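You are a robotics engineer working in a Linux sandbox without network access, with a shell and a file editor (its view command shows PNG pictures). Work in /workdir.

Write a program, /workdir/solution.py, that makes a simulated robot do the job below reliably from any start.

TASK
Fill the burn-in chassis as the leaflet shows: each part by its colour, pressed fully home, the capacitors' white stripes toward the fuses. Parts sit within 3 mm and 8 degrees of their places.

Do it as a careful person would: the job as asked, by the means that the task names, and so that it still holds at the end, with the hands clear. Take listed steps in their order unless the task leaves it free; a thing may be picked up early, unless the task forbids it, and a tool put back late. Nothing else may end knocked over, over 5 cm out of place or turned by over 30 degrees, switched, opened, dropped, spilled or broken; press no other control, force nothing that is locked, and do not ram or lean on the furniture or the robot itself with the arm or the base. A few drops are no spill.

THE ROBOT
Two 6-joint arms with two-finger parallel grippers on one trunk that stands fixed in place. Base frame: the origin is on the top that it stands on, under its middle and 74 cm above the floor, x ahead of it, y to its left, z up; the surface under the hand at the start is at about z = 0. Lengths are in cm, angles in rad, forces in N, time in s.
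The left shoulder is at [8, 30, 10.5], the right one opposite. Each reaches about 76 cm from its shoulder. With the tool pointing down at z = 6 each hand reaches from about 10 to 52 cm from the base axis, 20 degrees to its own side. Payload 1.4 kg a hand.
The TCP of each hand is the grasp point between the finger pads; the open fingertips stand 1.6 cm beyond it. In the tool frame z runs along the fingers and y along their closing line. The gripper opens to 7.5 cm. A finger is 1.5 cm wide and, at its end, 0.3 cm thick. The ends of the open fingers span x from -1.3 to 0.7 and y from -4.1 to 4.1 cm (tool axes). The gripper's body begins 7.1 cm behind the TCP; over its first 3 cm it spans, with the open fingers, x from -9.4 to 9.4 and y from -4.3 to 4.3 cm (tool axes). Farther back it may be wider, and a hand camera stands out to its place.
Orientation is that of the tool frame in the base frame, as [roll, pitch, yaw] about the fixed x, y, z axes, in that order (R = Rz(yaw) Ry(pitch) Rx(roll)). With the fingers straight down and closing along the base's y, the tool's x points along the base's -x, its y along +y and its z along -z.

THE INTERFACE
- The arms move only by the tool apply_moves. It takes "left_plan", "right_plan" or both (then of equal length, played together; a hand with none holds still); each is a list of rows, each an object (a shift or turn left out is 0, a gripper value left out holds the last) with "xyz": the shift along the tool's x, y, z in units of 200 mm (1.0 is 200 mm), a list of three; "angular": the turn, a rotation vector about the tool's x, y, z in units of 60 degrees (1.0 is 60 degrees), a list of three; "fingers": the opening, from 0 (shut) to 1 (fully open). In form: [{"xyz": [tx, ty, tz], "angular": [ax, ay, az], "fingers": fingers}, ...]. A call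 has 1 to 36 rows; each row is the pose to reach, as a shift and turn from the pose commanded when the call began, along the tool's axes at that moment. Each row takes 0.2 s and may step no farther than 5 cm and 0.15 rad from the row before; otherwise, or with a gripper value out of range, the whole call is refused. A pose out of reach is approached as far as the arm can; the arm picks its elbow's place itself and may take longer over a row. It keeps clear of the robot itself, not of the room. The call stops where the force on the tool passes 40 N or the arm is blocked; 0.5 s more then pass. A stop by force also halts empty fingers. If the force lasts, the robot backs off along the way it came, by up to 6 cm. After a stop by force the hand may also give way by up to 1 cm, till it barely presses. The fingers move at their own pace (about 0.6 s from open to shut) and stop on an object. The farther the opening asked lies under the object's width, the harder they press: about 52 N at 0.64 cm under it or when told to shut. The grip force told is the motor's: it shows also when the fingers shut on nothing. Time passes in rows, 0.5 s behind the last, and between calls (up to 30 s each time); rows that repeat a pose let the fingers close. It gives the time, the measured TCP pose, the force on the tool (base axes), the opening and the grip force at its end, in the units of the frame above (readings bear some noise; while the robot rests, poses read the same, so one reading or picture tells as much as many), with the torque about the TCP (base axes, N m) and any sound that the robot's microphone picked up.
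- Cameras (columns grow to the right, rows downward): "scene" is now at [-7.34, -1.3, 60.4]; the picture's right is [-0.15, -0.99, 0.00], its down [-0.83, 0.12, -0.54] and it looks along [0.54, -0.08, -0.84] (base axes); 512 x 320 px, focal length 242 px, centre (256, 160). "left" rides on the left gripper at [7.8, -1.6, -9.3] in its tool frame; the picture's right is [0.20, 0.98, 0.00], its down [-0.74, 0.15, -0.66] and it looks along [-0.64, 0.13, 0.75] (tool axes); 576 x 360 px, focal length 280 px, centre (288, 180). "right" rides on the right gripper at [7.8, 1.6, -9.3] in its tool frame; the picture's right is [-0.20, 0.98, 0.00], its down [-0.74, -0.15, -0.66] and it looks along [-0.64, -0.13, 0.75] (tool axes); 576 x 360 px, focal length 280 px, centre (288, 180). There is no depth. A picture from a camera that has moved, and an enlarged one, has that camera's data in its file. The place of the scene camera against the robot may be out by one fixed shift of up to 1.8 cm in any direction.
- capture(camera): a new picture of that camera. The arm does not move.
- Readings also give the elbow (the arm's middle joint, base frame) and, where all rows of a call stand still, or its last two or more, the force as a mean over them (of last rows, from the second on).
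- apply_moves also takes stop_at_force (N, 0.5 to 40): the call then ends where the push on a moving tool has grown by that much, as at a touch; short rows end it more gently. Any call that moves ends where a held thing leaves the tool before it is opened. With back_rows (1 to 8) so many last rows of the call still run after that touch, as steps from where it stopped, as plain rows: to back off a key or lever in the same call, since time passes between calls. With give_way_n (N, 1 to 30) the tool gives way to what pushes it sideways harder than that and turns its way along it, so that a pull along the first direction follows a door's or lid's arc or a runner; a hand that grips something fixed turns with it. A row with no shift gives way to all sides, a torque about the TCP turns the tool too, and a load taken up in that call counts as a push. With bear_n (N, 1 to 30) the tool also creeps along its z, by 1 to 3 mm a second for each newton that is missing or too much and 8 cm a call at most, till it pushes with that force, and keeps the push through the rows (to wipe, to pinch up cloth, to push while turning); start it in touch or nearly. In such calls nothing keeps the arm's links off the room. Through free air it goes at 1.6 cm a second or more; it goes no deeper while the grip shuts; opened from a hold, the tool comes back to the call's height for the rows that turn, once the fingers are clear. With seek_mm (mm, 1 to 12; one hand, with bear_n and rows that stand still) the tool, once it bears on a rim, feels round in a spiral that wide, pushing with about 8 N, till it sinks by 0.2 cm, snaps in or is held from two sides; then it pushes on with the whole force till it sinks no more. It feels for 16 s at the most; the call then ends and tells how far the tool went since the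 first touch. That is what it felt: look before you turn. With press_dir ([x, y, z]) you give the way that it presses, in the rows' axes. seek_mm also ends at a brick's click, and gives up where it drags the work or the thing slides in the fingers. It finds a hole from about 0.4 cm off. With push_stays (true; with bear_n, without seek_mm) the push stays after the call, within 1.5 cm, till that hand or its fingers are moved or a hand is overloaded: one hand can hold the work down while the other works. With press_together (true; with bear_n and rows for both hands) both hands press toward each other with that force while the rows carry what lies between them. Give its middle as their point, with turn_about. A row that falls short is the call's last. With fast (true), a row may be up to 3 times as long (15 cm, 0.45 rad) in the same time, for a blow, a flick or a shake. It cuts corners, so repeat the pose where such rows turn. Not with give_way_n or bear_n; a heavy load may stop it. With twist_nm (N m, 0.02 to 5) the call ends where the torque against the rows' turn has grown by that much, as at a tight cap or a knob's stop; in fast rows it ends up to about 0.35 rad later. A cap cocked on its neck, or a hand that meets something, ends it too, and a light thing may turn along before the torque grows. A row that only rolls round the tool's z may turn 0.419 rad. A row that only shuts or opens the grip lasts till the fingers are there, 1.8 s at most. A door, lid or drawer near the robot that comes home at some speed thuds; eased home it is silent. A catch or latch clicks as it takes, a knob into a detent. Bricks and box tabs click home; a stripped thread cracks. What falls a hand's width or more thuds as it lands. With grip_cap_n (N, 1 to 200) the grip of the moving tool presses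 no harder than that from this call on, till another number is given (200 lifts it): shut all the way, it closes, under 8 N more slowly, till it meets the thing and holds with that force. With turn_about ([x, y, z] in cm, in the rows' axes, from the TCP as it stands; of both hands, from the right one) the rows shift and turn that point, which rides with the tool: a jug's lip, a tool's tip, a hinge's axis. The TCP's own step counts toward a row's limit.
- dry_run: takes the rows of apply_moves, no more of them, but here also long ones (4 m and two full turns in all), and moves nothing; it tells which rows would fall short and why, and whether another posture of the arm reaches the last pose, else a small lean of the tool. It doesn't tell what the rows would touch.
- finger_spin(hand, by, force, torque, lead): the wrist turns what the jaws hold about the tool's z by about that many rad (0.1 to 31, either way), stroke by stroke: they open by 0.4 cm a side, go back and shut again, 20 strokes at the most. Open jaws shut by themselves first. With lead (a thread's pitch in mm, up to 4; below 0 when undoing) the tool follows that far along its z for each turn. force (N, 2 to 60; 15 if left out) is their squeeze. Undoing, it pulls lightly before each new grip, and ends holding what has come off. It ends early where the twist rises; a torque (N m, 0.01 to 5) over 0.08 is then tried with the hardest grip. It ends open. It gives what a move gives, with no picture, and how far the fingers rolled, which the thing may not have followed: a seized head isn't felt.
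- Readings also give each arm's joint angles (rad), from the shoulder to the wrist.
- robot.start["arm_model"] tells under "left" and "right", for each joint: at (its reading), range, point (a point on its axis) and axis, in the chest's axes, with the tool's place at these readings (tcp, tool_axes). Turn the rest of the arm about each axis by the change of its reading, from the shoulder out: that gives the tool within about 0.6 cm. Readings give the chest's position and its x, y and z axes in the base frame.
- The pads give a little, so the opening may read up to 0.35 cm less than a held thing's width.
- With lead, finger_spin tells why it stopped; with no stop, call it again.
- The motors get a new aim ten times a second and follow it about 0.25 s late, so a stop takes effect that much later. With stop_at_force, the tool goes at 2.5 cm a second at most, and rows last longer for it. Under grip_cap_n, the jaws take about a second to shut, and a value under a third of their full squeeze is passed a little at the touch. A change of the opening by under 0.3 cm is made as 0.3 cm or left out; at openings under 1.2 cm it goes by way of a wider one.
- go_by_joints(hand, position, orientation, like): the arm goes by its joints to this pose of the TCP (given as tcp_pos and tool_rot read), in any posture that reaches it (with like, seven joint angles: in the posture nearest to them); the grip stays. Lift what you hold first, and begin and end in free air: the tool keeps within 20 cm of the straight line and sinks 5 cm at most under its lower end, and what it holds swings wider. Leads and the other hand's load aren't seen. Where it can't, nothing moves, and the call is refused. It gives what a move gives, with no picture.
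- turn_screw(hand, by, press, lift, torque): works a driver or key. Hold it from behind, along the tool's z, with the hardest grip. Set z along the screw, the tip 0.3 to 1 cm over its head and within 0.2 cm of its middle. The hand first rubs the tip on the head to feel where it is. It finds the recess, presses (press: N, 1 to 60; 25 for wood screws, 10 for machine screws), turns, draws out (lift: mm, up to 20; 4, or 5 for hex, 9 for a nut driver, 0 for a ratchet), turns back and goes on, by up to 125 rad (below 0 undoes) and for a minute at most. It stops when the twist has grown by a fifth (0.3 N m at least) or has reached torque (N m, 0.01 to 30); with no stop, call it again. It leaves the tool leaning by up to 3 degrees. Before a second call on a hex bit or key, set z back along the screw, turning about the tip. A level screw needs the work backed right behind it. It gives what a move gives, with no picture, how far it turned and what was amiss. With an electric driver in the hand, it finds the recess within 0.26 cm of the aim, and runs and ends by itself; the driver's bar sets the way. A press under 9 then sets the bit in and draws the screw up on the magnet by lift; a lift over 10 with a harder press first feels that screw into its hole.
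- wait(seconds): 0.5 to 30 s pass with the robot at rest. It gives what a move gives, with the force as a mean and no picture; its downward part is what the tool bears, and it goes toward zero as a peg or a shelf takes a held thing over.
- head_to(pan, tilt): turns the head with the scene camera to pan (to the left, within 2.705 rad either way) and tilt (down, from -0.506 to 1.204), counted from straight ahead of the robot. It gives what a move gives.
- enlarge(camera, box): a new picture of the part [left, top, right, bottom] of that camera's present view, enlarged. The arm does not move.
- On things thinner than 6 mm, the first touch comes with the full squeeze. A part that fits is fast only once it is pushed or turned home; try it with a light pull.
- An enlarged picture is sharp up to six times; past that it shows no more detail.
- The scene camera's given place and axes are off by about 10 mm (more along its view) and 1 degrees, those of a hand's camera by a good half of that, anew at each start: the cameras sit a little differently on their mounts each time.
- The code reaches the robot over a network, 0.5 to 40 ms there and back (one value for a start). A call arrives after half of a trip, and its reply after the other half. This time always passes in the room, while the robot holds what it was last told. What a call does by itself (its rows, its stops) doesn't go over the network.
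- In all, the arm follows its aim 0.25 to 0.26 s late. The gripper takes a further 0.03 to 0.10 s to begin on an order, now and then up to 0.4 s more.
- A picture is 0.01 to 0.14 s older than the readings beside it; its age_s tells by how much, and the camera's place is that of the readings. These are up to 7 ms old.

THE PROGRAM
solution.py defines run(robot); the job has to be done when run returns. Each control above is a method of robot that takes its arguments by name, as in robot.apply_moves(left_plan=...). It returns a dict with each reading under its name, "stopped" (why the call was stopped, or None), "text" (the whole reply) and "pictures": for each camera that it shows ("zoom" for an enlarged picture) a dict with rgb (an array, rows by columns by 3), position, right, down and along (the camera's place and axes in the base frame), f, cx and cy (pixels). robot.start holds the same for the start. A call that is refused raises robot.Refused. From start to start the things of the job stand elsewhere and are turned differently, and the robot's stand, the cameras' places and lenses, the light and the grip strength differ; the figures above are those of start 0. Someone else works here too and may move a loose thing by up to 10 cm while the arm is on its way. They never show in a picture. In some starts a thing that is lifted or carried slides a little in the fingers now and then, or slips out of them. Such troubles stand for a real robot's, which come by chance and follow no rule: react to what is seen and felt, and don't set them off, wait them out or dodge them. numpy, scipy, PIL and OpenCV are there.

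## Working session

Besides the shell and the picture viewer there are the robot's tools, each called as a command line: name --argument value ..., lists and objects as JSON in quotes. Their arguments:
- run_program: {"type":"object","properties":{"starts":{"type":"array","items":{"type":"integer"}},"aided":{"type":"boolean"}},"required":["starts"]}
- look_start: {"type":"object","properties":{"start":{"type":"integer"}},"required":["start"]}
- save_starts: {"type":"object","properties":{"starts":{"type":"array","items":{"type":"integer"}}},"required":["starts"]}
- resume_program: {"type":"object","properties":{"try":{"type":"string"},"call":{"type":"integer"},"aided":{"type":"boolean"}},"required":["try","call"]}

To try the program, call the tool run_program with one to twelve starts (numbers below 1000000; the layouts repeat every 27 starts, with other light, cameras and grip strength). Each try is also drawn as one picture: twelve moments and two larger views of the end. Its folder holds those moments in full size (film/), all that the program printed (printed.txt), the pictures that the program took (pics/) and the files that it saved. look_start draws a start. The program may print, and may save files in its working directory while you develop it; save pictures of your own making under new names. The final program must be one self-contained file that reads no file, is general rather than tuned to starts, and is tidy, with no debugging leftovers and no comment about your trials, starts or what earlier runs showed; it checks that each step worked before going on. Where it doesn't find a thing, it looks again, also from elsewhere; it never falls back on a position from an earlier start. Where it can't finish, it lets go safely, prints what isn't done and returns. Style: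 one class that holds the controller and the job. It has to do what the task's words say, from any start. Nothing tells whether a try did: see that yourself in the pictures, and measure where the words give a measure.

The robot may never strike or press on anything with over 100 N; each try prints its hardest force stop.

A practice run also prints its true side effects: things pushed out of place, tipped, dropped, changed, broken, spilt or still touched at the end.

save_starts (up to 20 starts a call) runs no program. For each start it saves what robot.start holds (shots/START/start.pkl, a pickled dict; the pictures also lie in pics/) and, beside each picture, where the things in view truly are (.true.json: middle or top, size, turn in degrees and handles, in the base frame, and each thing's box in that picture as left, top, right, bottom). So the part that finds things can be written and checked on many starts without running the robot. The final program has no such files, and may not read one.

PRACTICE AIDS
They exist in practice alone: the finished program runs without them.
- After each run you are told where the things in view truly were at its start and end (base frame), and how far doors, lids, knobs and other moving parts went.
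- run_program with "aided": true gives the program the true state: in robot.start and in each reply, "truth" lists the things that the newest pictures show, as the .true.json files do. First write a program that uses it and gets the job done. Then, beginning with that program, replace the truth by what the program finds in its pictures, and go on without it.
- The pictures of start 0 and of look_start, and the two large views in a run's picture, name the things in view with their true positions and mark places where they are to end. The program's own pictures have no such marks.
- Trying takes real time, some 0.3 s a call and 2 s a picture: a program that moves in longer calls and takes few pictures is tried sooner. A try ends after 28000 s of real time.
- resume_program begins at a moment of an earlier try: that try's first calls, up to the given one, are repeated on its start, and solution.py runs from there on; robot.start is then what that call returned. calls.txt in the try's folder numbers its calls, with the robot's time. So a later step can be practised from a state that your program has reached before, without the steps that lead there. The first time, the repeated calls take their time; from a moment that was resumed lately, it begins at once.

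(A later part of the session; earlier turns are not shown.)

```bash
cd /workdir; cat src/55_cal.py src/60_plan.py
```

```text
    # ------------------------------------------------------------ cameras and calibration

    def camera(self, eye):
        return eye.pose if eye is self.head else self.tool(eye) @ eye.mount

    def look(self, eye, target=None, zoom=1.0):
        """A view from the head or a hand, enlarged around the target if there is one."""
        if target is None:
            return make_view(self.robot.capture(camera=eye.name)["pictures"][eye.name], self.camera(eye), eye.gains)
        size = np.array(eye.lens["rgb"].shape[1::-1])
        local = carry(invert(self.camera(eye)), [target])[0]
        pixel = (eye.lens["cx"], eye.lens["cy"]) + eye.lens["f"] * local[:2] / max(local[2], 1)
        corner = np.clip(pixel - size / zoom / 2, 0, size - size / zoom)
        reply = self.robot.enlarge(camera=eye.name, box=np.r_[corner, corner + size / zoom].tolist())
        return make_view(reply["pictures"]["zoom"], self.camera(eye), eye.gains)

    def arm_bodies(self):
        return [body for arm in self.arms for body in self.hand(arm) + self.limbs(arm)]

    def screens(self, eye):
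        """The robot's bodies that can hide things from this camera."""
        if eye is self.head:
            return self.arm_bodies()
        own = finger_bodies(eye.width) + (part_bodies(eye.held) if eye.held else [])
        other = self.other(eye)
        return [moved(body, self.tool(eye)) for body in own] + self.hand(other) + self.limbs(other)

    def sights(self, arm, target, near, far, room):
        """Angles at which the hand's camera looks at the target, with so much room around the arm."""
        back = unit(self.rng.normal(size=(900, 3)) * (0.5, 0.5, 0.2) + EZ)
        right = unit(np.cross(back, self.rng.normal(size=back.shape)))
        cameras = rigid(np.stack([right, np.cross(right, back), -back], -1),
                        target + back * self.rng.uniform(near, far, (len(back), 1)))
        angles, margins = self.solve(arm, cameras @ invert(arm.mount))
        angles = angles[margins > 0.1][:150]
        return angles[self.headroom(arm, angles, self.obstacles(arm)) > room] if len(angles) else angles

    def set_errors(self, errors):
        """Apply errors of the robot's stand and of each arm's joints, base and tool to the model."""
        errors = errors * ERROR_SIZES
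        for arm, (offsets, base, tip) in zip(self.arms, errors[6:].reshape(2, 3, 6)):
            arm.offsets, arm.tip = offsets, nudge(np.eye(4), tip)
            arm.base = nudge(np.eye(4), errors[:6]) @ self.stand @ nudge(np.eye(4), base)

    def learn(self, arm, camera):
        """Refit the model of the arms, given that this hand's camera is now at this pose."""
        def misses(errors):
            self.set_errors(errors)
            found = [errors]
            for arm in self.arms:
                if arm.sightings:
                    angles, poses = map(np.array, zip(*arm.sightings))
                    miss = gap(poses, self.tool(arm, angles)) / (0.06, 0.06, 0.06, 0.004, 0.004, 0.004)
                    found.append((miss / (1 + (miss / 3) ** 2) ** 0.25).ravel())
            return np.concatenate(found)

        arm.sightings = [(angles, pose) for angles, pose in arm.sightings if length(angles - arm.angles) > 0.1]
        arm.sightings.append((arm.angles, camera @ invert(arm.mount)))
        self.errors = least_squares(misses, self.errors, max_nfev=12).x
        self.set_errors(self.errors)

    def find_mount(self, arm):
        """Find where the camera sits on the hand, by the fingertips open and shut."""
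        for x, y in ((15, 17), (12, 12), (19, 22), (22, 12)):
            pose = rigid(about(EZ, arm.side) @ DOWN, (x, -y * arm.side, 11))
            self.travel(arm, inverse(arm.chain, pose)[0])
            views, widths = [], []
            for opening in (0, OPEN):
                self.play(arm, [arm.aim] * 6, opening)
                views.append(self.look(arm, carry(self.tool(arm), [APEX])[0], 2.2))
                widths.append(arm.width)
            mount = fit_mount(views, widths[1], arm.mount)
            if mount is not None:
                arm.mount = mount
                return
        raise RuntimeError(f"the {arm.name} camera does not show the fingertips")

    def calibrate(self, arm):
        """Look at the chassis from many postures, to learn where the arm truly is."""
        colours = []
        for _ in range(14):
            known = len(arm.sightings)
            if known == 7:
                arm.gains = BOARD_COLOUR / np.median(np.concatenate(colours), 0)
                return
            target = np.array([0, -3 * arm.side, PANEL_TOP]) + self.rng.normal(size=3) * (1.5, 2, 0)
            sights = self.sights(arm, target, 19, 34, 5.5 if known < 2 else 3.5)
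            if not len(sights):
                continue
            novelty = [length((sights - angles) * (2, 1.5, 1.5, 1, 1, 0.6)) for angles, _ in arm.sightings]
            merit = (np.min(novelty, 0) if known else 0) - 0.3 * length(sights - arm.angles)
            self.travel(arm, sights[np.argmax(merit)])
            view = mask_off(self.look(arm), self.screens(arm))
            fit = fit_chassis(view, self.rng, 2.0 if known < 2 else 0.8)
            if fit:
                view.pose = fit.camera
                self.learn(arm, fit.camera)
                colours.append(board_colours(mask_off(view, self.room + self.screens(arm))))
        raise RuntimeError(f"the {arm.name} camera does not show the chassis")

    # ------------------------------------------------------------ finding things

    def turn_head(self, pan, tilt):
        """Turn the head; gives its view in the base frame."""
        self.read(self.robot.head_to(pan=float(pan), tilt=float(tilt)))
        picture = self.robot.capture(camera="scene")["pictures"]["scene"]
        self.head.pose = camera_pose(picture)
        return make_view(picture, self.head.pose, self.head.gains)

    def find_chassis(self):
        """Find the chassis, turn the head to it and set the world frame on it."""
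        for pan, tilt in product((-0.25, 0.35, -0.85), (0.95, 0.65)):
            for guess in chassis_guesses(self.turn_head(pan, tilt)):
                ahead = guess[:3, 3] - self.head.pose[:3, 3]
                whole = self.turn_head(np.arctan2(ahead[1], ahead[0]), np.arctan2(-ahead[2], length(ahead[:2])))
                view = self.look(self.head, guess[:3, 3] + PANEL_TOP * EZ, 3.5)
                ways = [Record(**{**vars(view), "pose": flip @ invert(guess) @ view.pose})
                        for flip in (np.eye(4), HALF_TURN)]
                fits = [fit for fit in (fit_chassis(way, self.rng, 1.0) for way in ways) if fit]
                if fits:
                    self.head.pose = whole.pose = max(fits, key=lambda fit: fit.matched).camera
                    chassis = view.pose @ invert(self.head.pose)
                    yaw = np.arctan2(chassis[1, 0], chassis[0, 0])
                    self.stand = invert(rigid(about(EZ, yaw), chassis[:3, 3] * (1, 1, 0)))
                    self.set_errors(self.errors)
                    self.room = list(FIXTURES)
                    self.meetings = self.stand @ rigid(Rotation.random(3000, random_state=self.rng).as_matrix(),
                                                       self.rng.uniform(*MEETING_ZONE, (3000, 3)))
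                    colours = board_colours(mask_off(whole, FIXTURES + self.arm_bodies()))
                    self.head.gains = BOARD_COLOUR / np.median(colours, 0)
                    return
        raise RuntimeError("the chassis was not found")

    def read_leaflet(self):
        """Find the leaflet and read from it which colour goes into each socket."""
        for y, zoom in product((-15, 5, -35, 25), (3, 2)):
            for _, sheet in leaflet_panels(self.look(self.head, (20, y, 6), zoom)):
                view = self.look(self.head, sheet[:3, 3] + np.mean(PANEL_LEVELS) * EZ, 6)
                for quad, sheet in leaflet_panels(view):
                    self.wanted = read_panel(view, quad) or {}
                    if self.wanted:
                        self.room.append(solid(carry(sheet, LEAFLET)))
                        return
        raise RuntimeError("the leaflet could not be read")

    def supports(self, place, without=None):
        """The bodies near a place on which a part could rest."""
        return [body for body in self.room + self.loose_bodies(without) if distance([body], place[None], 6)[0] < 6]

    def collect(self, eye, view):
        """Bring the list of loose parts up to date with a view."""
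        screens = self.screens(eye)
        self.loose = [part for part in self.loose
                      if still_there(mask_off(view, self.room + screens + self.loose_bodies(part)), part)]
        tried = np.zeros((0, 3))
        while len(tried) < 20:
            spots = coloured_spots(view, self.room[len(FIXTURES):] + screens + self.loose_bodies())
            spot = next((spot for spot in spots if (length(tried - spot.place) > 1).all()), None)
            if spot is None:
                break
            tried = np.r_[tried, [spot.place]]
            close = self.look(eye, spot.place, 6 if eye is self.head else 2.2)
            close = mask_off(close, self.room + screens + self.loose_bodies())
            part = recognise([close], spot.place, spot.colour, self.supports(spot.place), self.rng)
            if part:
                part.view, part.misses = close, 0
                self.loose.append(part)

    def survey(self):
        """With the arms out of the way, look over the whole table with the head."""
        for arm in self.arms:
            self.park(arm)
        for x, y in ((6, 0), (4, 27), (4, -27), (-18, 22), (-18, -22)):
            self.collect(self.head, self.look(self.head, (x, y, 0), 2))

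    # ------------------------------------------------------------ planning

    def seating_costs(self, arm, shape, grips, socket):
        """How hard it is to seat the part with each of the grips."""
        tools = home_pose(socket) @ invert(grips)
        lift = shift((KINDS[shape.name].pin + HOVER + 0.3) * EZ)
        margins = np.minimum(self.solve(arm, tools)[1], self.solve(arm, lift @ tools)[1])
        lean = np.arccos(grips[:, 2, 2].clip(-1, 1))
        costs = np.full(len(grips), NEVER)
        fine = np.flatnonzero((margins > 0.02) & (lean < 0.85))
        if len(fine):
            grips, tools, bodies = grips[fine], tools[fine], self.room + self.loose_bodies()
            room = finger_room(shape, grips, tools, bodies, opened=0.35)
            bulk = distance(bodies, carry(tools, bulk_points([arm.side]))).min(-1)
            tips = carry(invert(grips), [TIP * EZ, (TIP - 1) * EZ - 0.4 * EX])
            slant = np.arccos(np.sum(unit(grips[:, :3, 3] - arm.mount[:3, 3]) * grips[:, :3, 2], 1))
            costs[fine] = (ramp(slant, 0.7, 0.25) ** 2 + 0.6 * lean[fine] ** 2 + 0.8 * ramp(margins[fine], 0.15, 0.02) ** 2
                           + 0.8 * ramp(room, 0.6, 0.1) ** 2 + 0.5 * ramp(bulk, 2, 0.7)
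                           + ramp(length(tips[..., :2].mean(1)), 0.4, 1.4) + grip_costs(shape, grips)
                           + NEVER * ((room < 0.1) | (bulk < 0.7) | (slant < 0.22)))
        return costs

    def meeting_merits(self, arm, grips):
        """How well the arm, with each of the grips, holds the part at each of the meeting poses."""
        merits = np.zeros((len(grips), len(self.meetings)), np.float32)
        for merit, grip in zip(merits, grips):
            tools = self.meetings @ invert(grip)
            angles, margins = self.solve(arm, tools)
            high = carry(tools, OUTPOSTS)[..., 2].min(-1) > 7.5
            merit[:] = np.where(high, np.minimum(margins, 1.45 - angles[:, 2]).clip(max=0.4), -1)
        return merits

    def passing_costs(self, arm, shape, grips):
        """The cost of passing the part from this arm, at each of the grips, to each grip of the other."""
        table = self.passing_table(shape)
        room = hand_room(shape, grips, table.grips)
        reach = np.zeros(room.shape)
        for i, merits in enumerate(self.meeting_merits(arm, grips)):
            clear, useful = np.flatnonzero(room[i] > 0.15), merits > 0.05
            both = np.minimum(table.merits[self.other(arm).name][clear][:, useful], merits[useful])
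            reach[i, clear] = both.max(1, initial=0)
        return (1 + 1.5 * ramp(room, 0.7, 0.15) ** 2 + 0.8 * ramp(reach, 0.3, 0.08) ** 2
                + 0.5 * grip_costs(shape, table.grips) + NEVER * (reach < 0.08))

    def passing_table(self, shape):
        """The grips for passing a kind of part, and what it costs to go from one to the next."""
        if shape.name not in self.tables:
            grips = passing_grips(shape)
            merits = {arm.name: self.meeting_merits(arm, grips) for arm in self.arms}
            table = self.tables[shape.name] = Record(grips=grips, merits=merits)
            table.costs = {arm.name: self.passing_costs(arm, shape, grips) for arm in self.arms}
        return self.tables[shape.name]

    def direct_costs(self, arm, shape, grips, socket):
        return np.array([self.seating_costs(arm, shape, grips @ twin, socket) for twin in twins(shape)])

    def relay_costs(self, arm, shape, grips, socket):
        """The cost of getting the part home by way of each grip of the other hand."""
        table = self.passing_table(shape)
        left = direct = {each.name: self.direct_costs(each, shape, table.grips, socket).min(0) for each in self.arms}
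        for _ in range(2):
            left = {each.name: np.minimum(direct[each.name], (table.costs[each.name] + left[self.other(each).name]).min(1))
                    for each in self.arms}
        return self.passing_costs(arm, shape, grips) + left[self.other(arm).name]

    def pick_options(self, arm, part):
        """The best ways for the arm to take hold of a loose part, with the slack of the open fingers."""
        shape, ground, loose = part.shape, FIXTURES[:2], self.loose_bodies(part)
        walls = self.room[2:] + self.frame(arm)
        grips = pick_grips(shape)
        grips = grips[(part.pose @ invert(grips))[:, 2, 2] < -0.35]
        tools = part.pose @ invert(grips)
        angles, margins = self.solve(arm, np.array([tools, tools @ shift(-4.5 * EZ), shift(2 * EZ) @ tools]))
        keep = np.flatnonzero(margins.min(0) > 0.03)
        keep = keep[finger_room(shape, grips[keep], tools[keep], ground, 0.4) > -0.03]
        if not len(keep):
            return None
        grips, tools, angles, margins = grips[keep], tools[keep], angles[:, keep], margins.min(0)[keep]
        slacks, costs = np.array([0.3, 0.5, 0.8]), []
        for slack in slacks:
            room = np.minimum(finger_room(shape, grips, tools, walls, slack), slack)
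            crowd = finger_room(shape, grips, tools, loose, slack)
            costs.append(1.5 * ramp(room, 0.7, 0) ** 2 + 6 * np.maximum(-room, 0) + NEVER * (room < -0.3)
                         + 2 * ramp(crowd, 0.4, -0.6) ** 2)
        bulk = distance(ground + walls + loose, carry(tools, bulk_points([arm.side]))).min(-1)
        folded = np.minimum(own_room(arm.chain, angles[0]), own_room(arm.chain, angles[1]))
        slacks, costs = slacks[np.argmin(costs, 0)], np.min(costs, 0)
        costs += (grip_costs(shape, grips) + 0.6 * (1 + tools[:, 2, 2]) + 0.5 * ramp(margins, 0.15, 0.03) ** 2
                  + 0.6 * abs(tools[:, 2, 1]) + 0.5 * ramp(bulk, 2, 0.5) + NEVER * ((bulk < 0.5) | (folded < 0.5)))
        chosen = []
        for i in np.argsort(costs)[:np.sum(costs < NEVER)]:
            if len(chosen) < 36 and all(abs(gap(tools[i], tools[chosen])) @ (1, 1, 0.2, 3, 3, 3) > 0.6):
                chosen.append(i)
        return Record(grips=grips[chosen], slacks=slacks[chosen], costs=costs[chosen]) if chosen else None

    def plan_pick(self, arms, parts, socket, near=None):
        """The cheapest way to get one of the parts into the socket, starting near a pose if given."""
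        best = Record(cost=NEVER)
        for arm, part in product(arms, parts):
            options = self.pick_options(arm, part)
            if options is None:
                continue
            tools = part.pose @ invert(options.grips)
            costs = options.costs + 0.7 * part.misses + 0.1 * part.misses * self.rng.normal(size=len(tools))
            if near is not None:
                costs = costs + 0.4 * ramp(length(gap(near, tools)[:, 3:]), 0.1, 0.7)
            onward = self.direct_costs(arm, part.shape, options.grips, socket).min(0)
            if costs.min() + 1 < min(best.cost, (costs + onward).min()):
                onward = np.minimum(onward, self.relay_costs(arm, part.shape, options.grips, socket).min(1))
            i = np.argmin(costs + onward)
            if costs[i] + onward[i] < best.cost:
                opening = grip_widths(part.shape, options.grips[i]) + 2 * options.slacks[i]
                best = Record(cost=costs[i] + onward[i], arm=arm, part=part, socket=socket, tool=tools[i],
                              grip=options.grips[i], opening=opening, onward=onward[i])
        return best if best.cost < NEVER else None

    def plan_meeting(self, giver, costs):
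        """Where the hands meet for the cheapest pass: the giver's angles and the taker's grip."""
        taker, part = self.other(giver), giver.held
        table = self.passing_table(part.shape)
        own = self.meeting_merits(giver, part.pose[None])[0]
        bodies = self.room + self.loose_bodies() + self.frame(giver)
        for i in np.argsort(costs)[:min(np.sum(costs < NEVER), 12)]:
            merits = np.minimum(own, table.merits[taker.name][i])
            meetings = self.meetings[merits > 0.06]
            holding = self.solve(giver, meetings @ invert(part.pose))[0]
            merits = merits[merits > 0.06] - 0.015 * meetings[:, 2, 3] - 0.02 * length(holding - giver.angles)
            for k in np.argsort(-merits)[:20]:
                tool = meetings[k] @ invert(table.grips[i])
                taking, margins = self.solve(taker, np.array([tool, tool @ shift(-7 * EZ)]))
                if (margins.min() > 0.03
                        and self.headroom(giver, holding[k:k + 1], bodies + self.limbs(taker, taking[0]), 4)[0] > 2
                        and self.headroom(taker, taking, bodies + self.limbs(giver, holding[k]), 4).min() > 2):
                    return holding[k], table.grips[i]
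        raise RuntimeError("the hands cannot meet")
```

```bash
cd /workdir; cat src/70_job.py src/90_run.py
```

```text
    # ------------------------------------------------------------ picking up and passing on

    def forget(self, part):
        self.loose = [other for other in self.loose if other is not part]

    def locate(self, arm, part):
        """Bring the record of a loose part up to date by the hand's camera."""
        place, bodies = part.pose[:3, 3], self.room + self.screens(arm) + self.loose_bodies(part)
        view = mask_off(self.look(arm, place, 2), bodies)
        found = recognise([view, part.view], place, part.colour, self.supports(place, part), self.rng, part.pose)
        if found is None or length(found.pose[:3, 3] - place) > 3:
            self.forget(part)
            raise RuntimeError("a part is no longer where it was")
        vars(part).update(vars(found))

    def stand_off(self, arm, tool, back):
        """The angles that keep the tool so far back from a pose, or as far as the arm can."""
        angles, margins = self.solve(arm, tool @ shift(np.linspace(-back, -3, 8)[:, None] * EZ))
        return angles[np.argmax(margins > 0.03)]

    def close_on(self, arm, part, tool):
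        """Slide the open fingers over a part, from just in front of it, and shut them."""
        self.glide(arm, tool, 0.6)
        self.steer(arm, tool, GRASP_TOLERANCE, 1)
        miss = gap(np.eye(4), invert(tool) @ self.tool(arm))
        if (abs(miss[:3]) > 0.45).any():
            raise RuntimeError("the fingers did not get round the part")
        grip = squared(part.shape, invert(self.tool(arm)) @ part.pose)
        self.set_fingers(arm, 0)
        if abs(arm.width + 0.08 - grip_widths(part.shape, grip)) > 0.4:
            raise RuntimeError("the fingers did not close on the part")
        return Record(**{**vars(part), "pose": grip})

    def check_grip(self, arm):
        """Look whether the part is between the fingers, and how it sits there."""
        part = arm.held
        view = self.look(arm, (self.tool(arm) @ part.pose)[:3, 3], 1.8)
        view.pose = arm.mount
        fit = fit_held(mask_off(view, finger_bodies(arm.width)), part, arm.width, self.rng)
        if fit.score < 0.05 or fit.share < 0.5:
            raise RuntimeError("the part is not seen in the fingers")
        part.pose = fit.pose

    def lift(self, arm, height):
        """Raise the held part straight up, pulling harder while it sticks."""
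        goal = shift(height * EZ) @ self.tool(arm)
        self.glide(arm, goal, 0.5)
        for force in (8, 16, 24, 32):
            if goal[2, 3] - self.tool(arm)[2, 3] < height / 2:
                return
            self.press(arm, -force)
        raise RuntimeError("the part is stuck")

    def pick(self, plan):
        """Look at the part from close by, take hold of it and lift it."""
        arm, part = plan.arm, plan.part
        kind = part.shape, part.colour
        self.park(self.other(arm))
        for _ in range(3):
            looked = plan.tool
            self.travel(arm, self.stand_off(arm, looked, entry(part.shape, plan.grip) + 3), plan.opening + 1)
            self.locate(arm, part)
            plan = self.plan_pick([arm], [part], plan.socket, looked)
            if plan is None or part.shape is not kind[0] or part.colour != kind[1]:
                raise RuntimeError("the part does not lie as it seemed to")
            if length(gap(looked, plan.tool) * (1, 1, 1, 4, 4, 4)) < 2.5:
                break
        else:
            raise RuntimeError("the part looks different from each side")
        self.set_fingers(arm, plan.opening)
        before = plan.tool @ shift(-(entry(part.shape, plan.grip) + 0.5) * EZ)
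        self.glide(arm, before)
        self.steer(arm, before, GRASP_TOLERANCE)
        bodies = self.room + self.screens(arm) + self.loose_bodies(part)
        if not still_there(mask_off(self.look(arm, part.pose[:3, 3], 1.6), bodies), part):
            self.forget(part)
            raise RuntimeError("a part is no longer where it was")
        arm.held = self.close_on(arm, part, plan.tool)
        self.forget(part)
        self.lift(arm, 2.5)
        self.check_grip(arm)

    def find_offered(self, taker, pose):
        """The pose of the part in the other hand, by this hand's camera."""
        giver = self.other(taker)
        part, view = giver.held, self.look(taker, pose[:3, 3], 1.8)
        own = [moved(body, self.tool(taker)) for body in finger_bodies(taker.width)]
        for _ in range(2):
            hand = [moved(body, pose @ invert(part.pose)) for body in hand_bodies(giver.width, [giver.side])]
            fit = fit_offered(mask_off(view, own + hand), part, pose, self.rng)
            pose = fit.pose
        if fit.matched < 15 or fit.share < 0.3:
            raise RuntimeError("the part is not seen in the other hand")
        part.witnesses.append(fit.seen)
        return pose

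    def hand_over(self, giver, costs):
        """Pass the part to the other hand, by the cheapest of its grips that can be had."""
        taker, shape = self.other(giver), giver.held.shape
        self.park(taker)
        holding, grip = self.plan_meeting(giver, costs)
        self.travel(giver, holding)
        self.check_grip(giver)
        if hand_room(shape, giver.held.pose[None], grip[None])[0, 0] < 0.1:
            raise RuntimeError("the part has slid in the fingers")
        pose = self.tool(giver) @ giver.held.pose
        self.travel(taker, self.stand_off(taker, pose @ invert(grip), 7), grip_widths(shape, grip) + 1.0)
        for back in (2.0, 0.4):
            pose = self.find_offered(taker, pose)
            before = pose @ invert(grip) @ shift(-(entry(shape, grip) + back) * EZ)
            self.glide(taker, before)
        self.steer(taker, before, GRASP_TOLERANCE)
        offered = Record(**{**vars(giver.held), "pose": pose})
        taker.held, giver.held = self.close_on(taker, offered, pose @ invert(grip)), None
        self.release(giver, -self.tool(giver)[:3, 2] * 4.5)
        self.check_grip(taker)
        self.park(giver)

    def release(self, arm, way):
        """Open the fingers a little and take them away."""
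        self.relax(arm)
        self.set_fingers(arm, arm.width + 0.8)
        arm.held = None
        self.glide(arm, shift(way) @ self.tool(arm), 0.7)

    def put_down(self, arm):
        """Lay the held part down on a free place."""
        part, bodies = arm.held, self.obstacles(arm)
        places = self.rng.uniform((-24, -32, 0), (12, 32, 0), (600, 3))
        places[:, 2] = BOARD_TOP * (distance(FIXTURES[1:2], places) < 0)
        places = places[distance(bodies[2:], places + EZ, 6) > 4.5]
        places = places[abs(distance(FIXTURES[1:2], places * (1, 1, 0) - EZ * 0.5)) > 0.45]
        spins = about(EZ, self.rng.uniform(-np.pi, np.pi, len(places))) @ turn(
            self.rng.normal(size=places.shape) * 0.25) @ DOWN
        points = np.concatenate([finger_points(arm.width)] + [body.points for body in part_bodies(part)])
        lowest = (spins[:, 2] @ points.T).min(1)
        tools = rigid(spins, places + (0.1 - lowest)[:, None] * EZ)
        angles, margins = self.solve(arm, np.array([shift(3 * EZ) @ tools, tools]))
        fine = np.flatnonzero((margins.min(0) > 0.05) & (self.headroom(arm, angles[0], bodies, 4) > 2))
        if not len(fine):
            raise RuntimeError("there is no free place for the part")
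        poses = tools[fine] @ part.pose
        best = fine[np.argmin(poses[:, 2, 3] - places[fine, 2] - 0.02 * poses[:, 0, 3])]
        self.travel(arm, angles[0, best])
        self.glide(arm, tools[best], 0.5)
        self.release(arm, 4 * EZ)

    # ------------------------------------------------------------ seating

    def sight_chassis(self, arm, doubt=0.3):
        """A view from a hand over the chassis, set in its true place by the sockets."""
        view = self.look(arm)
        bodies = self.room[len(FIXTURES):] + self.loose_bodies() + self.screens(arm)
        fit = fit_chassis(mask_off(view, bodies), self.rng, doubt)
        if fit is None:
            raise RuntimeError("the sockets are not seen")
        view.pose = fit.camera
        return view

    def sight_pins(self, arm, bias):
        """The true pose of the tool, and that of the pins' tips in its frame."""
        view, part = self.sight_chassis(arm), arm.held
        tool, view.pose = view.pose @ invert(arm.mount), arm.mount
        fit = refine_held(mask_off(view, finger_bodies(arm.width)), part, part.pose)
        if fit.share < 0.6 or apart(part.shape, fit.pose, part.pose) > 0.2:
            self.check_grip(arm)
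        else:
            part.pose = fit.pose
        return tool, shift(bias) @ part.pose @ shift(part.shape.tips.mean(0))

    def sinking(self, arm, angles, tips, depth):
        """The step of the shoulder alone that takes the pins so far down."""
        rate = np.diff((self.tool(arm, angles + np.outer((0, 0.01), SHOULDER)) @ tips)[:, 2, 3]) / 0.01
        return -depth / rate * SHOULDER

    def line_up(self, arm, socket, bias):
        """Hold the pins over their holes, so that lowering the arm from its shoulder takes them in."""
        shape = arm.held.shape
        touch = home_pose(socket) @ shift(shape.half[2] * EZ)
        for allowed in np.linspace(0.04, 0.08, 7):
            tool, tips = self.sight_pins(arm, bias)
            drift = self.tool(arm) @ invert(tool)
            height = (tool @ tips)[2, 3] - SOCKET_TOP
            landing = invert(drift) @ self.tool(arm, arm.angles + self.sinking(arm, arm.angles, tips, height)) @ tips
            pins = shape.tips * (1, 1, 0)
            miss = length((carry(landing, pins) - carry(touch, pins))[:, :2]).max()
            if miss < allowed and height < HOVER + 0.5 and landing[2, 2] < -0.997:
                break
            angles, margin = self.solve(arm, drift @ touch @ invert(tips))
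            if margin < -0.03:
                raise RuntimeError("the socket is out of reach with this grip")
            goal = self.tool(arm, angles - self.sinking(arm, angles, tips, HOVER)) @ tips
            step = self.best_step(arm, tips, goal, SEAT_TOLERANCE)
            self.drive(arm, np.linspace(arm.angles, arm.angles + step, 4)[1:])
            self.relax(arm)
        return tips, height

    def press(self, arm, force):
        """Push the held part straight down with this force for a moment, then ease off."""
        point = carry(forward(arm.chain, arm.q)[0] @ arm.held.pose, arm.held.shape.tips).mean(0)
        give = -jacobian(arm.chain, arm.q, point)[2] / STIFFNESS
        forces = np.r_[np.linspace(0, force, int(abs(force) / 3) + 2), [force] * 4, np.linspace(force, 0, 5)]
        try:
            self.play(arm, arm.aim + forces[1:, None] * give)
        except RuntimeError:
            pass  # the robot has eased off by itself; what the push did is looked at next

    def enter(self, arm, socket):
        """Get the pins into their holes."""
        bias = np.zeros(3)
        for _ in range(5):
            tips, height = self.line_up(arm, socket, bias)
            step = self.sinking(arm, arm.angles, tips, height + 0.7)
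            self.drive(arm, np.linspace(arm.angles, arm.angles + step, 9)[1:])
            self.press(arm, 12)
            tool, tips = self.sight_pins(arm, bias)
            depth, low = SOCKET_TOP - (tool @ tips)[2, 3], self.tool(arm)[2, 3]
            if depth > 0.4:
                return
            step = self.sinking(arm, arm.angles, tips, -HOVER)
            self.drive(arm, np.linspace(arm.angles, arm.angles + step, 4)[1:])
            self.relax(arm)
            if self.tool(arm)[2, 3] < low + HOVER / 3:
                return  # the holes hold the pins back
            # The pins stood on the socket, which tells how far they are from the camera.
            sight = tips[:3, 3] - arm.mount[:3, 3]
            bias = (bias + sight * depth / (tool[2, :3] @ sight)).clip(-0.25, 0.25)
        raise RuntimeError("the pins do not find their holes")

    def proudness(self, arm, part, socket):
        """How far the part in the socket stands above its place, by the hand's camera."""
        view = self.sight_chassis(arm)
        tool = view.pose @ invert(arm.mount)
        bodies = self.room[len(FIXTURES):] + [moved(body, tool) for body in finger_bodies(arm.width)]
        return seated_height(mask_off(view, bodies), part, socket)

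    def seat(self, arm, socket):
        """Put the held part into the socket, press it home and let go."""
        part, home = arm.held, home_pose(socket)
        self.park(self.other(arm))
        for height in (2.0, 0.4):
            costs = self.direct_costs(arm, part.shape, part.pose[None], socket)[:, 0]
            if costs.min() >= NEVER:
                raise RuntimeError("the part cannot be seated with this grip")
            part.pose = part.pose @ twins(part.shape)[costs.argmin()]
            tool = shift((KINDS[part.shape.name].pin + HOVER + height) * EZ) @ home @ invert(part.pose)
            self.travel(arm, self.solve(arm, tool)[0])
            if height > 1:
                self.learn(arm, self.sight_chassis(arm, 0.6).pose)
                self.check_grip(arm)
        self.relax(arm)
        self.enter(arm, socket)
        for force in (27, 31, 34):
            height = (self.tool(arm) @ part.pose)[2, 3] - home[2, 3]
            self.glide(arm, shift(-height * EZ) @ self.tool(arm), 0.2)
            self.press(arm, force)
            if self.proudness(arm, part, socket) < 0.12:
                break
        else:
            raise RuntimeError("the part does not go home")
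        self.release(arm, 3 * EZ)
        if self.proudness(arm, part, socket) > 0.2:
            raise RuntimeError("the part did not stay home")
        part.pose = home
        self.placed[socket] = part
        self.room.append(moved(part.shape.body, home))

    # ------------------------------------------------------------ the job

    def deliver(self, arm, socket):
        """Pass the held part from hand to hand until it can be seated, and seat it."""
        for _ in range(5):
            shape, grip = arm.held.shape, arm.held.pose[None]
            onward = self.relay_costs(arm, shape, grip, socket)[0]
            if self.direct_costs(arm, shape, grip, socket).min() < min(onward.min(), NEVER):
                return self.seat(arm, socket)
            self.hand_over(arm, onward)
            arm = self.other(arm)
        raise RuntimeError("no grip was found that seats the part")

    def spares(self, socket):
        """The loose parts that belong in the socket."""
        return [part for part in self.loose
                if part.shape.name == SOCKETS[socket][0] and part.colour == self.wanted[socket]]

    def search(self, socket):
        """Plan how to fill the socket; where that fails, look again, from ever more places."""
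        stops = [None, None] + [part.pose[:3, 3] for part in self.loose if part.colour == self.wanted[socket]]
        for i, place in enumerate(stops + list(TOUR)):
            if i == 1:
                self.survey()
            if place is not None:
                self.look_closer(place)
            plan = self.plan_pick(self.arms, self.spares(socket), socket)
            if plan:
                return plan
        return None

    def look_closer(self, place):
        """Look at a place on the table with a hand's camera."""
        for arm in sorted(self.arms, key=lambda arm: arm.side * place[1]):
            self.park(self.other(arm))
            sights = self.sights(arm, place, 18, 28, 3.5)
            if len(sights):
                self.travel(arm, sights[np.argmin(length(sights - arm.angles))])
                self.loose = [part for part in self.loose if length(part.pose[:3, 3] - place) > 1]
                return self.collect(arm, self.look(arm))

    def recover(self):
        """After a setback, get both hands into free air, with the part if it is still held."""
        for arm in sorted(self.arms, key=lambda arm: arm.held is not None):
            try:
                if arm.held and arm.width < 0.6:
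                    arm.held = None
                if arm.held is None and arm.opening < 0.5:
                    self.set_fingers(arm, arm.width + 0.8)
                cramped = self.headroom(arm, arm.angles[None], self.obstacles(arm), arm.width)[0] < 1.5
                if cramped and arm.held:
                    self.lift(arm, 2.5)
                elif cramped:
                    self.glide(arm, self.tool(arm) @ shift(-3.5 * EZ), 0.5)
                if arm.held is None:
                    self.park(arm)
            except RuntimeError as setback:
                print("Setback in backing off:", setback)
        if not any(arm.held for arm in self.arms):
            self.survey()

    def fill(self, name):
        """Fill the sockets for one kind of part; gives whether all of them are filled."""
        sockets = [socket for socket in SOCKETS if SOCKETS[socket][0] == name and socket not in self.placed]
        setbacks = holding = 0
        while sockets and setbacks < 14:
            arm = next((arm for arm in self.arms if arm.held), None)
            try:
                if arm and holding > 2:
                    self.put_down(arm)
                    self.survey()
                elif arm:
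                    self.check_grip(arm)
                    self.deliver(arm, sockets[0])
                else:
                    holding, plan = 0, self.search(sockets[0])
                    if plan is None:
                        sockets.append(sockets.pop(0))
                        setbacks += 4
                        continue
                    plan.part.misses += 1
                    self.pick(plan)
                    self.deliver(plan.arm, sockets[0])
            except (RuntimeError, self.robot.Refused) as setback:
                print(f"Setback with {sockets[0]}:", setback)
                setbacks, holding = setbacks + 1, holding + 1
                self.recover()
            sockets = [socket for socket in sockets if socket not in self.placed]
        return not sockets

    def prepare(self):
        """Find the chassis, the leaflet and the parts, and learn where the hands truly are."""
        for arm in self.arms:
            self.anchor(arm)
        for arm in self.arms:
            self.park(arm)
        self.find_chassis()
        self.read_leaflet()
        self.survey()
        for arm in self.arms:
            self.find_mount(arm)
            self.calibrate(arm)
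            self.park(arm)

    def work(self):
        """Do the job in the leaflet's order, and leave with the hands empty and clear."""
        try:
            self.prepare()
            for name in KINDS:
                self.fill(name)
        except (RuntimeError, self.robot.Refused) as setback:
            print("Cannot go on:", setback)
        for arm in self.arms:
            try:
                if arm.held:
                    self.put_down(arm)
                self.park(arm)
            except (RuntimeError, self.robot.Refused) as setback:
                print(f"The {arm.name} hand is not clear:", setback)
        missing = [socket for socket in SOCKETS if socket not in self.placed]
        print("Not filled: " + ", ".join(missing) if missing else "All parts are home.")


def run(robot):
    ChassisFiller(robot).work()
```

```bash
cd /workdir; cat dev/mk.sh dev/harness.py dev/store.py dev/trace.py dev/f1.py dev/x1.py dev/lib.py dev/ed.py dev/mont.py
```

```text
#!/bin/bash
cd /workdir; if [ -z "$1" ]; then cat src/*.py > solution.py; else cat src/*.py dev/store.py dev/harness.py "$@" > solution.py; fi; python3 -m py_compile solution.py


# ---- dev harness
import time,traceback,sys,os,copy,builtins
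np.set_printoptions(suppress=True,linewidth=220,precision=2)
OUT=open('out.txt','w'); VIS=open('vis.pkl','wb')
class Halt(BaseException): pass
class Spy:
    def __init__(s,r): s._r=r; s.start=r.start; s.Refused=r.Refused; s.n=0; s.limit=10**6; s.last=r.start; s.t=r.start.get('time_s',0); s.truth=r.start.get('truth')
    def __getattr__(s,k):
        f=getattr(s._r,k)
        def g(**kw):
            if s.n>=s.limit: raise Halt()
            r=f(**kw); s.n+=1; s.last=r; s.t=r.get('time_s',s.t); s.truth=r.get('truth') or s.truth
            if r.get('stopped') or 'reach' in r['text'] or 'would' in r['text'] or 'sound' in r['text']: say('  !!',k,r.get('stopped'),[l[:150] for l in r['text'].split('\n') if 'row' in l and not r.get('stopped') or 'sound' in l])
            return r
        return g
SPY=None
def say(*a): builtins.print(f'[{SPY.n:4d} {SPY.t:6.1f}]',*a,file=OUT,flush=True)
def make_view(picture,pose,gains):
    v=_make_view(picture,pose,gains); v.n=SPY.n; v.gains=gains; return v
def witness(view,shape,colour,pose):
    w=_mkwitness(view,shape,colour,pose); w.colour=colour; return w
def make(robot,state=None,runs=()):
    global SPY
    SPY=Spy(robot)
    if state is None: return ChassisFiller(SPY)
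    j=restore(state,SPY,runs); SPY.n=j.__dict__.pop('_n'); return j
def dump(j,name): open(name,'wb').write(pack({k:v for k,v in j.__dict__.items() if k!='robot'}|{'_n':SPY.n,'tables':{}}))
def note(kind,**k): pickle.dump((kind,SPY.n,pack(k)),VIS); VIS.flush()
def guard(j,f):
    try: f()
    except Halt: say('HALT')
    except Exception: say(traceback.format_exc()[-1200:])
    say('cpu %.0f'%time.process_time()); dump(j,'end.pkl')


# ---- dev: compact pickles; views are rebuilt from the pictures of the runs in RUNS
import pickle,glob,json,zlib,io,functools
RUNS=[]
@functools.lru_cache(8)
def _index(run):
    calls=[int(l.split()[0]) for l in open(f'/workdir/runs/{run}/calls.txt') if l.split()[-1] in('enlarge','capture')]
    fs=sorted((f for f in glob.glob(f'/workdir/runs/{run}/pics/*.png') if not f.split('/')[-1].startswith('000')),key=lambda f:int(f.split('/')[-1].split('_')[0]))
    return dict(zip(calls[len(calls)-len(fs):],fs))
def _view(n,pose,gains,depth):
    f=next(_index(r)[n] for r in RUNS if n in _index(r)); p=json.load(open(f[:-4]+'.json')); p['rgb']=cv2.imread(f)[...,::-1]
    v=_make_view(p,pose,gains); v.n=n; v.gains=gains
    v.depth=cv2.resize(np.frombuffer(zlib.decompress(depth),np.float16).reshape(v.size[::-1]//2).astype(np.float32),tuple(v.size),interpolation=cv2.INTER_NEAREST); return v
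def _witness(view,name,colour,pose):
    w=_mkwitness(view,SHAPES[name],colour,pose); w.colour=colour; return w
def _shape(name): return SHAPES[name]
_make_view=make_view; _mkwitness=witness
class Pk(pickle.Pickler):
    def persistent_id(s,o):
        if type(o) is Record:
            d=vars(o)
            if 'hsv' in d: return ('_view',(o.n,o.pose,o.gains,zlib.compress(o.depth[::2,::2].astype(np.float16).tobytes(),1)))
            if 'maps' in d: return ('_witness',(o.view,o.shape.name,o.colour,o.pose))
            if 'pieces' in d and o.name in SHAPES: return ('_shape',(o.name,))
class Un(pickle.Unpickler):
    def persistent_load(s,p): return globals()[p[0]](*p[1])
def pack(o): b=io.BytesIO(); Pk(b,4).dump(o); return b.getvalue()
def unpack(b): return Un(io.BytesIO(b)).load()
def records(run):
    RUNS[:]=[run]; f=open(f'/workdir/runs/{run}/vis.pkl','rb')
    while True:
        try: yield pickle.load(f)
        except EOFError: return
def restore(path,robot=None,runs=()):
    RUNS[:]=[path.split('/')[0],*runs]; j=ChassisFiller.__new__(ChassisFiller); j.__dict__.update(unpack(open('/workdir/runs/'+path,'rb').read())); j.robot=robot; return j


# ---- dev tracing of the whole job
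def gd(g): return 'lean%4.0f roll%4.0f at %s'%(np.degrees(np.arctan2(g[0,2],g[2,2])),np.degrees(np.arctan2(g[1,0],g[1,1])),g[:3,3])
def truth_of(part,pose,j):
    if not SPY.truth: return ''
    org=j.__dict__.get('_org')
    c=[t for t in SPY.truth if part.colour in t['name'] and part.shape.name in t['name']]
    if not c or org is None: return ''
    k=KINDS[part.shape.name]; mid=carry(pose,[[0,0,k.pin/2]])[0]+org
    P=np.array([t['centre'] for t in c],float); return 'err %s'%(mid-P[length(P-mid).argmin()])
def trace(j,keep=False):
    C=ChassisFiller; G=globals()
    def wrap(name,pre=None,post=None):
        f=getattr(C,name)
        def g(self,*a,**k):
            if pre: pre(*a,**k)
            r=f(self,*a,**k)
            if post: post(r,*a,**k)
            return r
        setattr(C,name,g)
    def wrapf(name,post):
        f=G[name]
        def g(*a,**k):
            r=f(*a,**k); post(r,*a,**k); return r
        G[name]=g
    def record(name):
        f=G[name]
        def g(*a,**k):
            args=pack([x for x in a if not isinstance(x,np.random.Generator)]); r=f(*a,**k)
            out=r.pose if hasattr(r,'pose') else r
            note(name,args=args,out=out,truth=SPY.truth,org=j.__dict__.get('_org'),tools=[j.tool(x) for x in j.arms],widths=[x.width for x in j.arms]); return r
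        G[name]=g
    for name in ('fit_held','fit_offered','recognise','seated_height'): record(name)
    def org():
        c=invert(j.stand)[:2,3]; cand=np.array([(37.5,-6),(37.5,-11),(37.5,-16),(32.5,-21),(32.5,-11),(32.5,-16),(32.5,-6),(37.5,-21)]); j._org=np.r_[cand[length(cand-c).argmin()],0]
    wrap('find_chassis',post=lambda r:org())
    wrap('prepare',post=lambda r:say('prepared',[(p.colour[:3],p.shape.name[:3],'%.2f'%(p.merit/p.shape.area)) for p in j.loose]))
    wrap('survey',post=lambda r:say('survey',len(j.loose)))
    wrap('look_closer',pre=lambda p:say('look_closer',p))
    def ck(tag):
        j._c=j.__dict__.get('_c',0)+1; dump(j,f's{SPY.n}.pkl'); return tag
    wrap('pick',pre=lambda p:say(ck('PICK'),p.socket,p.arm.name,p.part.colour,p.part.pose[:3,3],'cost %.2f onward %.2f'%(p.cost,p.onward),gd(p.grip),'tilt %.0f open %.1f'%(np.degrees(np.arccos(-p.tool[2,2])),p.opening)))
    wrap('locate',post=lambda r,arm,p:say('  located',p.colour,p.shape.name,p.pose[:3,3],p.pose[:3,2],'m %.2f'%(p.merit/p.shape.area),truth_of(p,p.pose,j)))
    wrap('close_on',post=lambda r,arm,p,tool:say('  closed',arm.name,'w %.2f'%arm.width,gd(r.pose),'miss',gap(np.eye(4),invert(tool)@j.tool(arm))[:3]))
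    wrapf('fit_held',lambda r,view,p,w,rng:say('  held',gd(r.pose),'score %.2f share %.2f moved %.2f'%(r.score,r.share,apart(p.shape,r.pose,p.pose))))
    wrap('check_grip',post=lambda r,arm:(lambda t:t and say('      ',t))(truth_of(arm.held,j.tool(arm)@arm.held.pose,j)))
    wrap('hand_over',pre=lambda g,c:say(ck('PASS'),g.name,'cost %.2f'%c.min()))
    wrap('plan_meeting',post=lambda r,g,c:say('  meeting',r[0],gd(r[1]),'room %.2f'%hand_room(g.held.shape,g.held.pose[None],r[1][None])[0,0]))
    wrap('find_offered',post=lambda r,t,p:say('  offered',gap(p,r)*[1,1,1,57,57,57]))
    wrap('seat',pre=lambda arm,s:say(ck('SEAT'),s,arm.name,gd(arm.held.pose)),post=lambda r,arm,s:say('DONE',s,truth_of(j.placed[s],home_pose(s),j)))
    def pins(r,arm,bias):
        P=r[0]@r[1]; s=min(SOCKETS,key=lambda s:length(P[:2,3]-SOCKETS[s][1:])); T=home_pose(s)@shift(arm.held.shape.half[2]*EZ)
        say('    pins',gap(T,P)*[10,10,10,57,57,57],'grip',arm.held.pose[:3,3],truth_of(arm.held,r[0]@shift(bias)@arm.held.pose,j))
    wrap('sight_pins',post=pins)
    wrap('press',pre=lambda arm,f:say('  press',f))
    wrap('proudness',post=lambda r,arm,p,s:say('  proud %.2f'%r,'kin %.2f'%((j.tool(arm)@p.pose)[2,3]-home_pose(s)[2,3]),truth_of(p,home_pose(s),j)))
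    wrap('put_down',pre=lambda arm:say(ck('PUT'),arm.name))
    G['print']=lambda *a:say('**',*a)
def run(robot):
    j=make(robot); trace(j); SPY.limit=420
    order=list(KINDS); k=int(np.random.default_rng().integers(4)); k={(37,-6):0}.get(0,k)
    def go():
        j.prepare()
        while True:
            before=len(j.placed)
            for name in order[k:]+order[:k]:
                keep=dict(SOCKETS); s=next(s for s in SOCKETS if SOCKETS[s][0]==name and s not in j.placed)
                one(j,s)
            if len(j.placed)==before: break
    guard(j,go)
def one(j,socket):
    setbacks=holding=0
    while socket not in j.placed and setbacks<3:
        arm=next((a for a in j.arms if a.held),None)
        try:
            if arm: j.check_grip(arm); j.deliver(arm,socket)
            else:
                plan=j.plan_pick(j.arms,j.spares(socket),socket)
                if plan is None: say('NOPLAN',socket); return
                plan.part.misses+=1; j.pick(plan); j.deliver(plan.arm,socket)
        except RuntimeError as e: say('** Setback',socket,e); setbacks+=1; j.recover()
    for a in j.arms:
        if a.held: j.put_down(a); j.survey()
def run(robot):
    j=make(robot,'025_start16/s85.pkl'); SPY.n=100; j.read(robot.start); arm=j.arms[1]; j.anchor(arm)
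    home=home_pose('J1'); arm.held.pose=arm.held.pose@twins(arm.held.shape)[np.argmin([length(gap(home,j.tool(arm)@arm.held.pose@t)[3:]) for t in twins(arm.held.shape)])]
    def rep(tag):
        t=[t for t in SPY.truth if 'link' in t['name'] and t['centre'][2]>4]
        say(tag,'kin',gap(home,j.tool(arm)@arm.held.pose)*[10,10,10,57,57,57],'F',arm.force,'M',SPY.last['right_ft_torque'],'e',(arm.aim-arm.q)*1e3,[(x['centre'],x['yaw'],x['tilt']) for x in t])
    def go():
        rep('start'); a0=arm.aim.copy()
        point=carry(forward(arm.chain,arm.q)[0]@arm.held.pose,arm.held.shape.tips).mean(0); give=-jacobian(arm.chain,arm.q,point)[2]/STIFFNESS; say('give',give*1e3,'q',arm.q)
        last=0
        for f in (6,12,18,24,30,30,30,34,38):
            j.play(arm,a0+np.r_[np.linspace(last,f,3)[1:],[f]*4][:,None]*give); last=f; rep(f)
        j.look(arm); rep('seen')
        j.play(arm,a0+np.linspace(last,0,6)[:,None]*give); j.look(arm); rep('off')
    guard(j,go)
import glob,sys,pickle,time
sys.path.insert(0,'/workdir/dev')
open('/tmp/all.py','w').write(''.join(open(_f).read() for _f in sorted(glob.glob('/workdir/src/*.py')))); exec(compile(open('/tmp/all.py').read(),'/tmp/all.py','exec'))
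from data import pics
from mont import mont
np.set_printoptions(suppress=True,linewidth=200,precision=2)
def overlay(view,shape,pose,img=None,col=(255,0,255),k=1):
    if img is None: img=cv2.resize((view.rgb[...,::-1]*255).clip(0,255).astype(np.uint8),None,fx=k,fy=k,interpolation=cv2.INTER_CUBIC)
    P,n=outline(view,shape,pose); uv,z=project(view,P)
    if len(uv):
        vis=z<lookup(view.depth,uv[None])[0]+.3
        for p,v in zip((uv+.5)*k-.5,vis): cv2.circle(img,tuple(int(x) for x in (p*8).round()),6,col if v else (120,120,120),-1,cv2.LINE_AA,3)
    if shape.name!='chassis':
        kd=KINDS[shape.name]
        for x,y,_,_ in kd.pins:
            a=(project(view,carry(pose,[[x,y,kd.half[2]],[x,y,kd.half[2]+kd.pin]]))[0]+.5)*k-.5; cv2.line(img,*[tuple(int(t) for t in (p*8).round()) for p in a],(0,255,0),1,cv2.LINE_AA,3)
    return img
def wire(view,bodies,img,k=1,col=(0,255,255)):
    for b in bodies:
        P=b.points; on=np.abs(P@b.planes[:,:3].T+b.planes[:,3])<2e-3
        for i in range(len(P)):
            for j in range(i):
                if (on[i]&on[j]).sum()>=2:
                    uv,z=project(view,P[[i,j]])
                    if z.min()>1: cv2.line(img,*[tuple(int(t) for t in ((p+.5)*k-.5).round().clip(-9999,9999)) for p in uv],col,1,cv2.LINE_AA)
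    return img
def readT(s,h): return rigid(Rotation.from_euler('xyz',s[h+'_tool_rot']).as_matrix(),s[h+'_tcp_pos'])
def bgr(p,k=1): return cv2.resize(p['rgb'][...,::-1].copy(),None,fx=k,fy=k,interpolation=cv2.INTER_CUBIC)
def load(path,robot=None):
    j=ChassisFiller.__new__(ChassisFiller); j.__dict__.update(pickle.load(open('/workdir/runs/'+path,'rb'))); j.robot=robot; return j
import json
from mont import picfile
def oldview(run,n,pose,gains):
    f=picfile(run,n); p=json.load(open(f[:-4]+'.json')); p['rgb']=cv2.imread(f)[...,::-1]
    if 'f' not in p: print(p.keys())
    return make_view(p,pose,gains)
def G(lean,roll,at): return rigid(about(EY,np.radians(lean))@about(EZ,np.radians(roll)),at)
def gd(g): return 'lean%4.0f roll%4.0f at %s'%(np.degrees(np.arctan2(g[0,2],g[2,2])),np.degrees(np.arctan2(g[1,0],g[1,1])),g[:3,3])
exec(open('/workdir/dev/store.py').read())
def sub(f,a,b,n=1):
    f='/workdir/'+f; s=open(f).read(); assert a in s,(f,a); open(f,'w').write(s.replace(a,b,n))
def redef(f,name,new):
    """replace the def of this name (function or method) by new text"""
    import re
    f='/workdir/'+f; s=open(f).read(); m=re.search(r'^( *)def '+name+r'\(',s,re.M); assert m,(f,name)
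    ind=len(m.group(1)); e=re.compile(r'\n+(?= {0,%d}\S)'%ind).search(s,m.end()); end=e.start() if e else len(s.rstrip('\n'))
    open(f,'w').write(s[:m.start()]+new.strip('\n')+s[end:])
import sys,cv2,numpy as np,glob
def mont(fs,cols,w,out='/tmp/a.png',labels=None):
    ims=[]
    for i,f in enumerate(fs):
        im=cv2.imread(f) if isinstance(f,str) else f
        im=cv2.resize(im,(w,w*5//8),interpolation=cv2.INTER_AREA if im.shape[1]>w else cv2.INTER_CUBIC)
        t=labels[i] if labels else (f.split('/')[-1][:-4] if isinstance(f,str) else str(i))
        cv2.putText(im,t,(3,14),0,.45,(0,0,0),3); cv2.putText(im,t,(3,14),0,.45,(0,255,255),1)
        ims.append(im)
    while len(ims)%cols: ims.append(ims[0]*0)
    cv2.imwrite(out,np.vstack([np.hstack(ims[i:i+cols]) for i in range(0,len(ims),cols)]))
if __name__=='__main__':
    d=sys.argv[1]; cols=int(sys.argv[2]); w=int(sys.argv[3])
    fs=[f for f in sorted(glob.glob(d+'/pics/*.png')) if not f.split('/')[-1].startswith('000')]
    if len(sys.argv)>4: fs=eval('fs['+sys.argv[4]+']') if ':' in sys.argv[4] else [fs[int(i)] for i in sys.argv[4].split(',')]
    mont(fs,cols,w)
def picfile(run,n):
    calls=[int(l.split()[0]) for l in open(f'/workdir/runs/{run}/calls.txt') if l.split()[-1] in('enlarge','capture')]
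    fs=sorted((f for f in glob.glob(f'/workdir/runs/{run}/pics/*.png') if not f.split('/')[-1].startswith('000')),key=lambda f:int(f.split('/')[-1].split('_')[0]))
    return fs[calls.index(n)]
```

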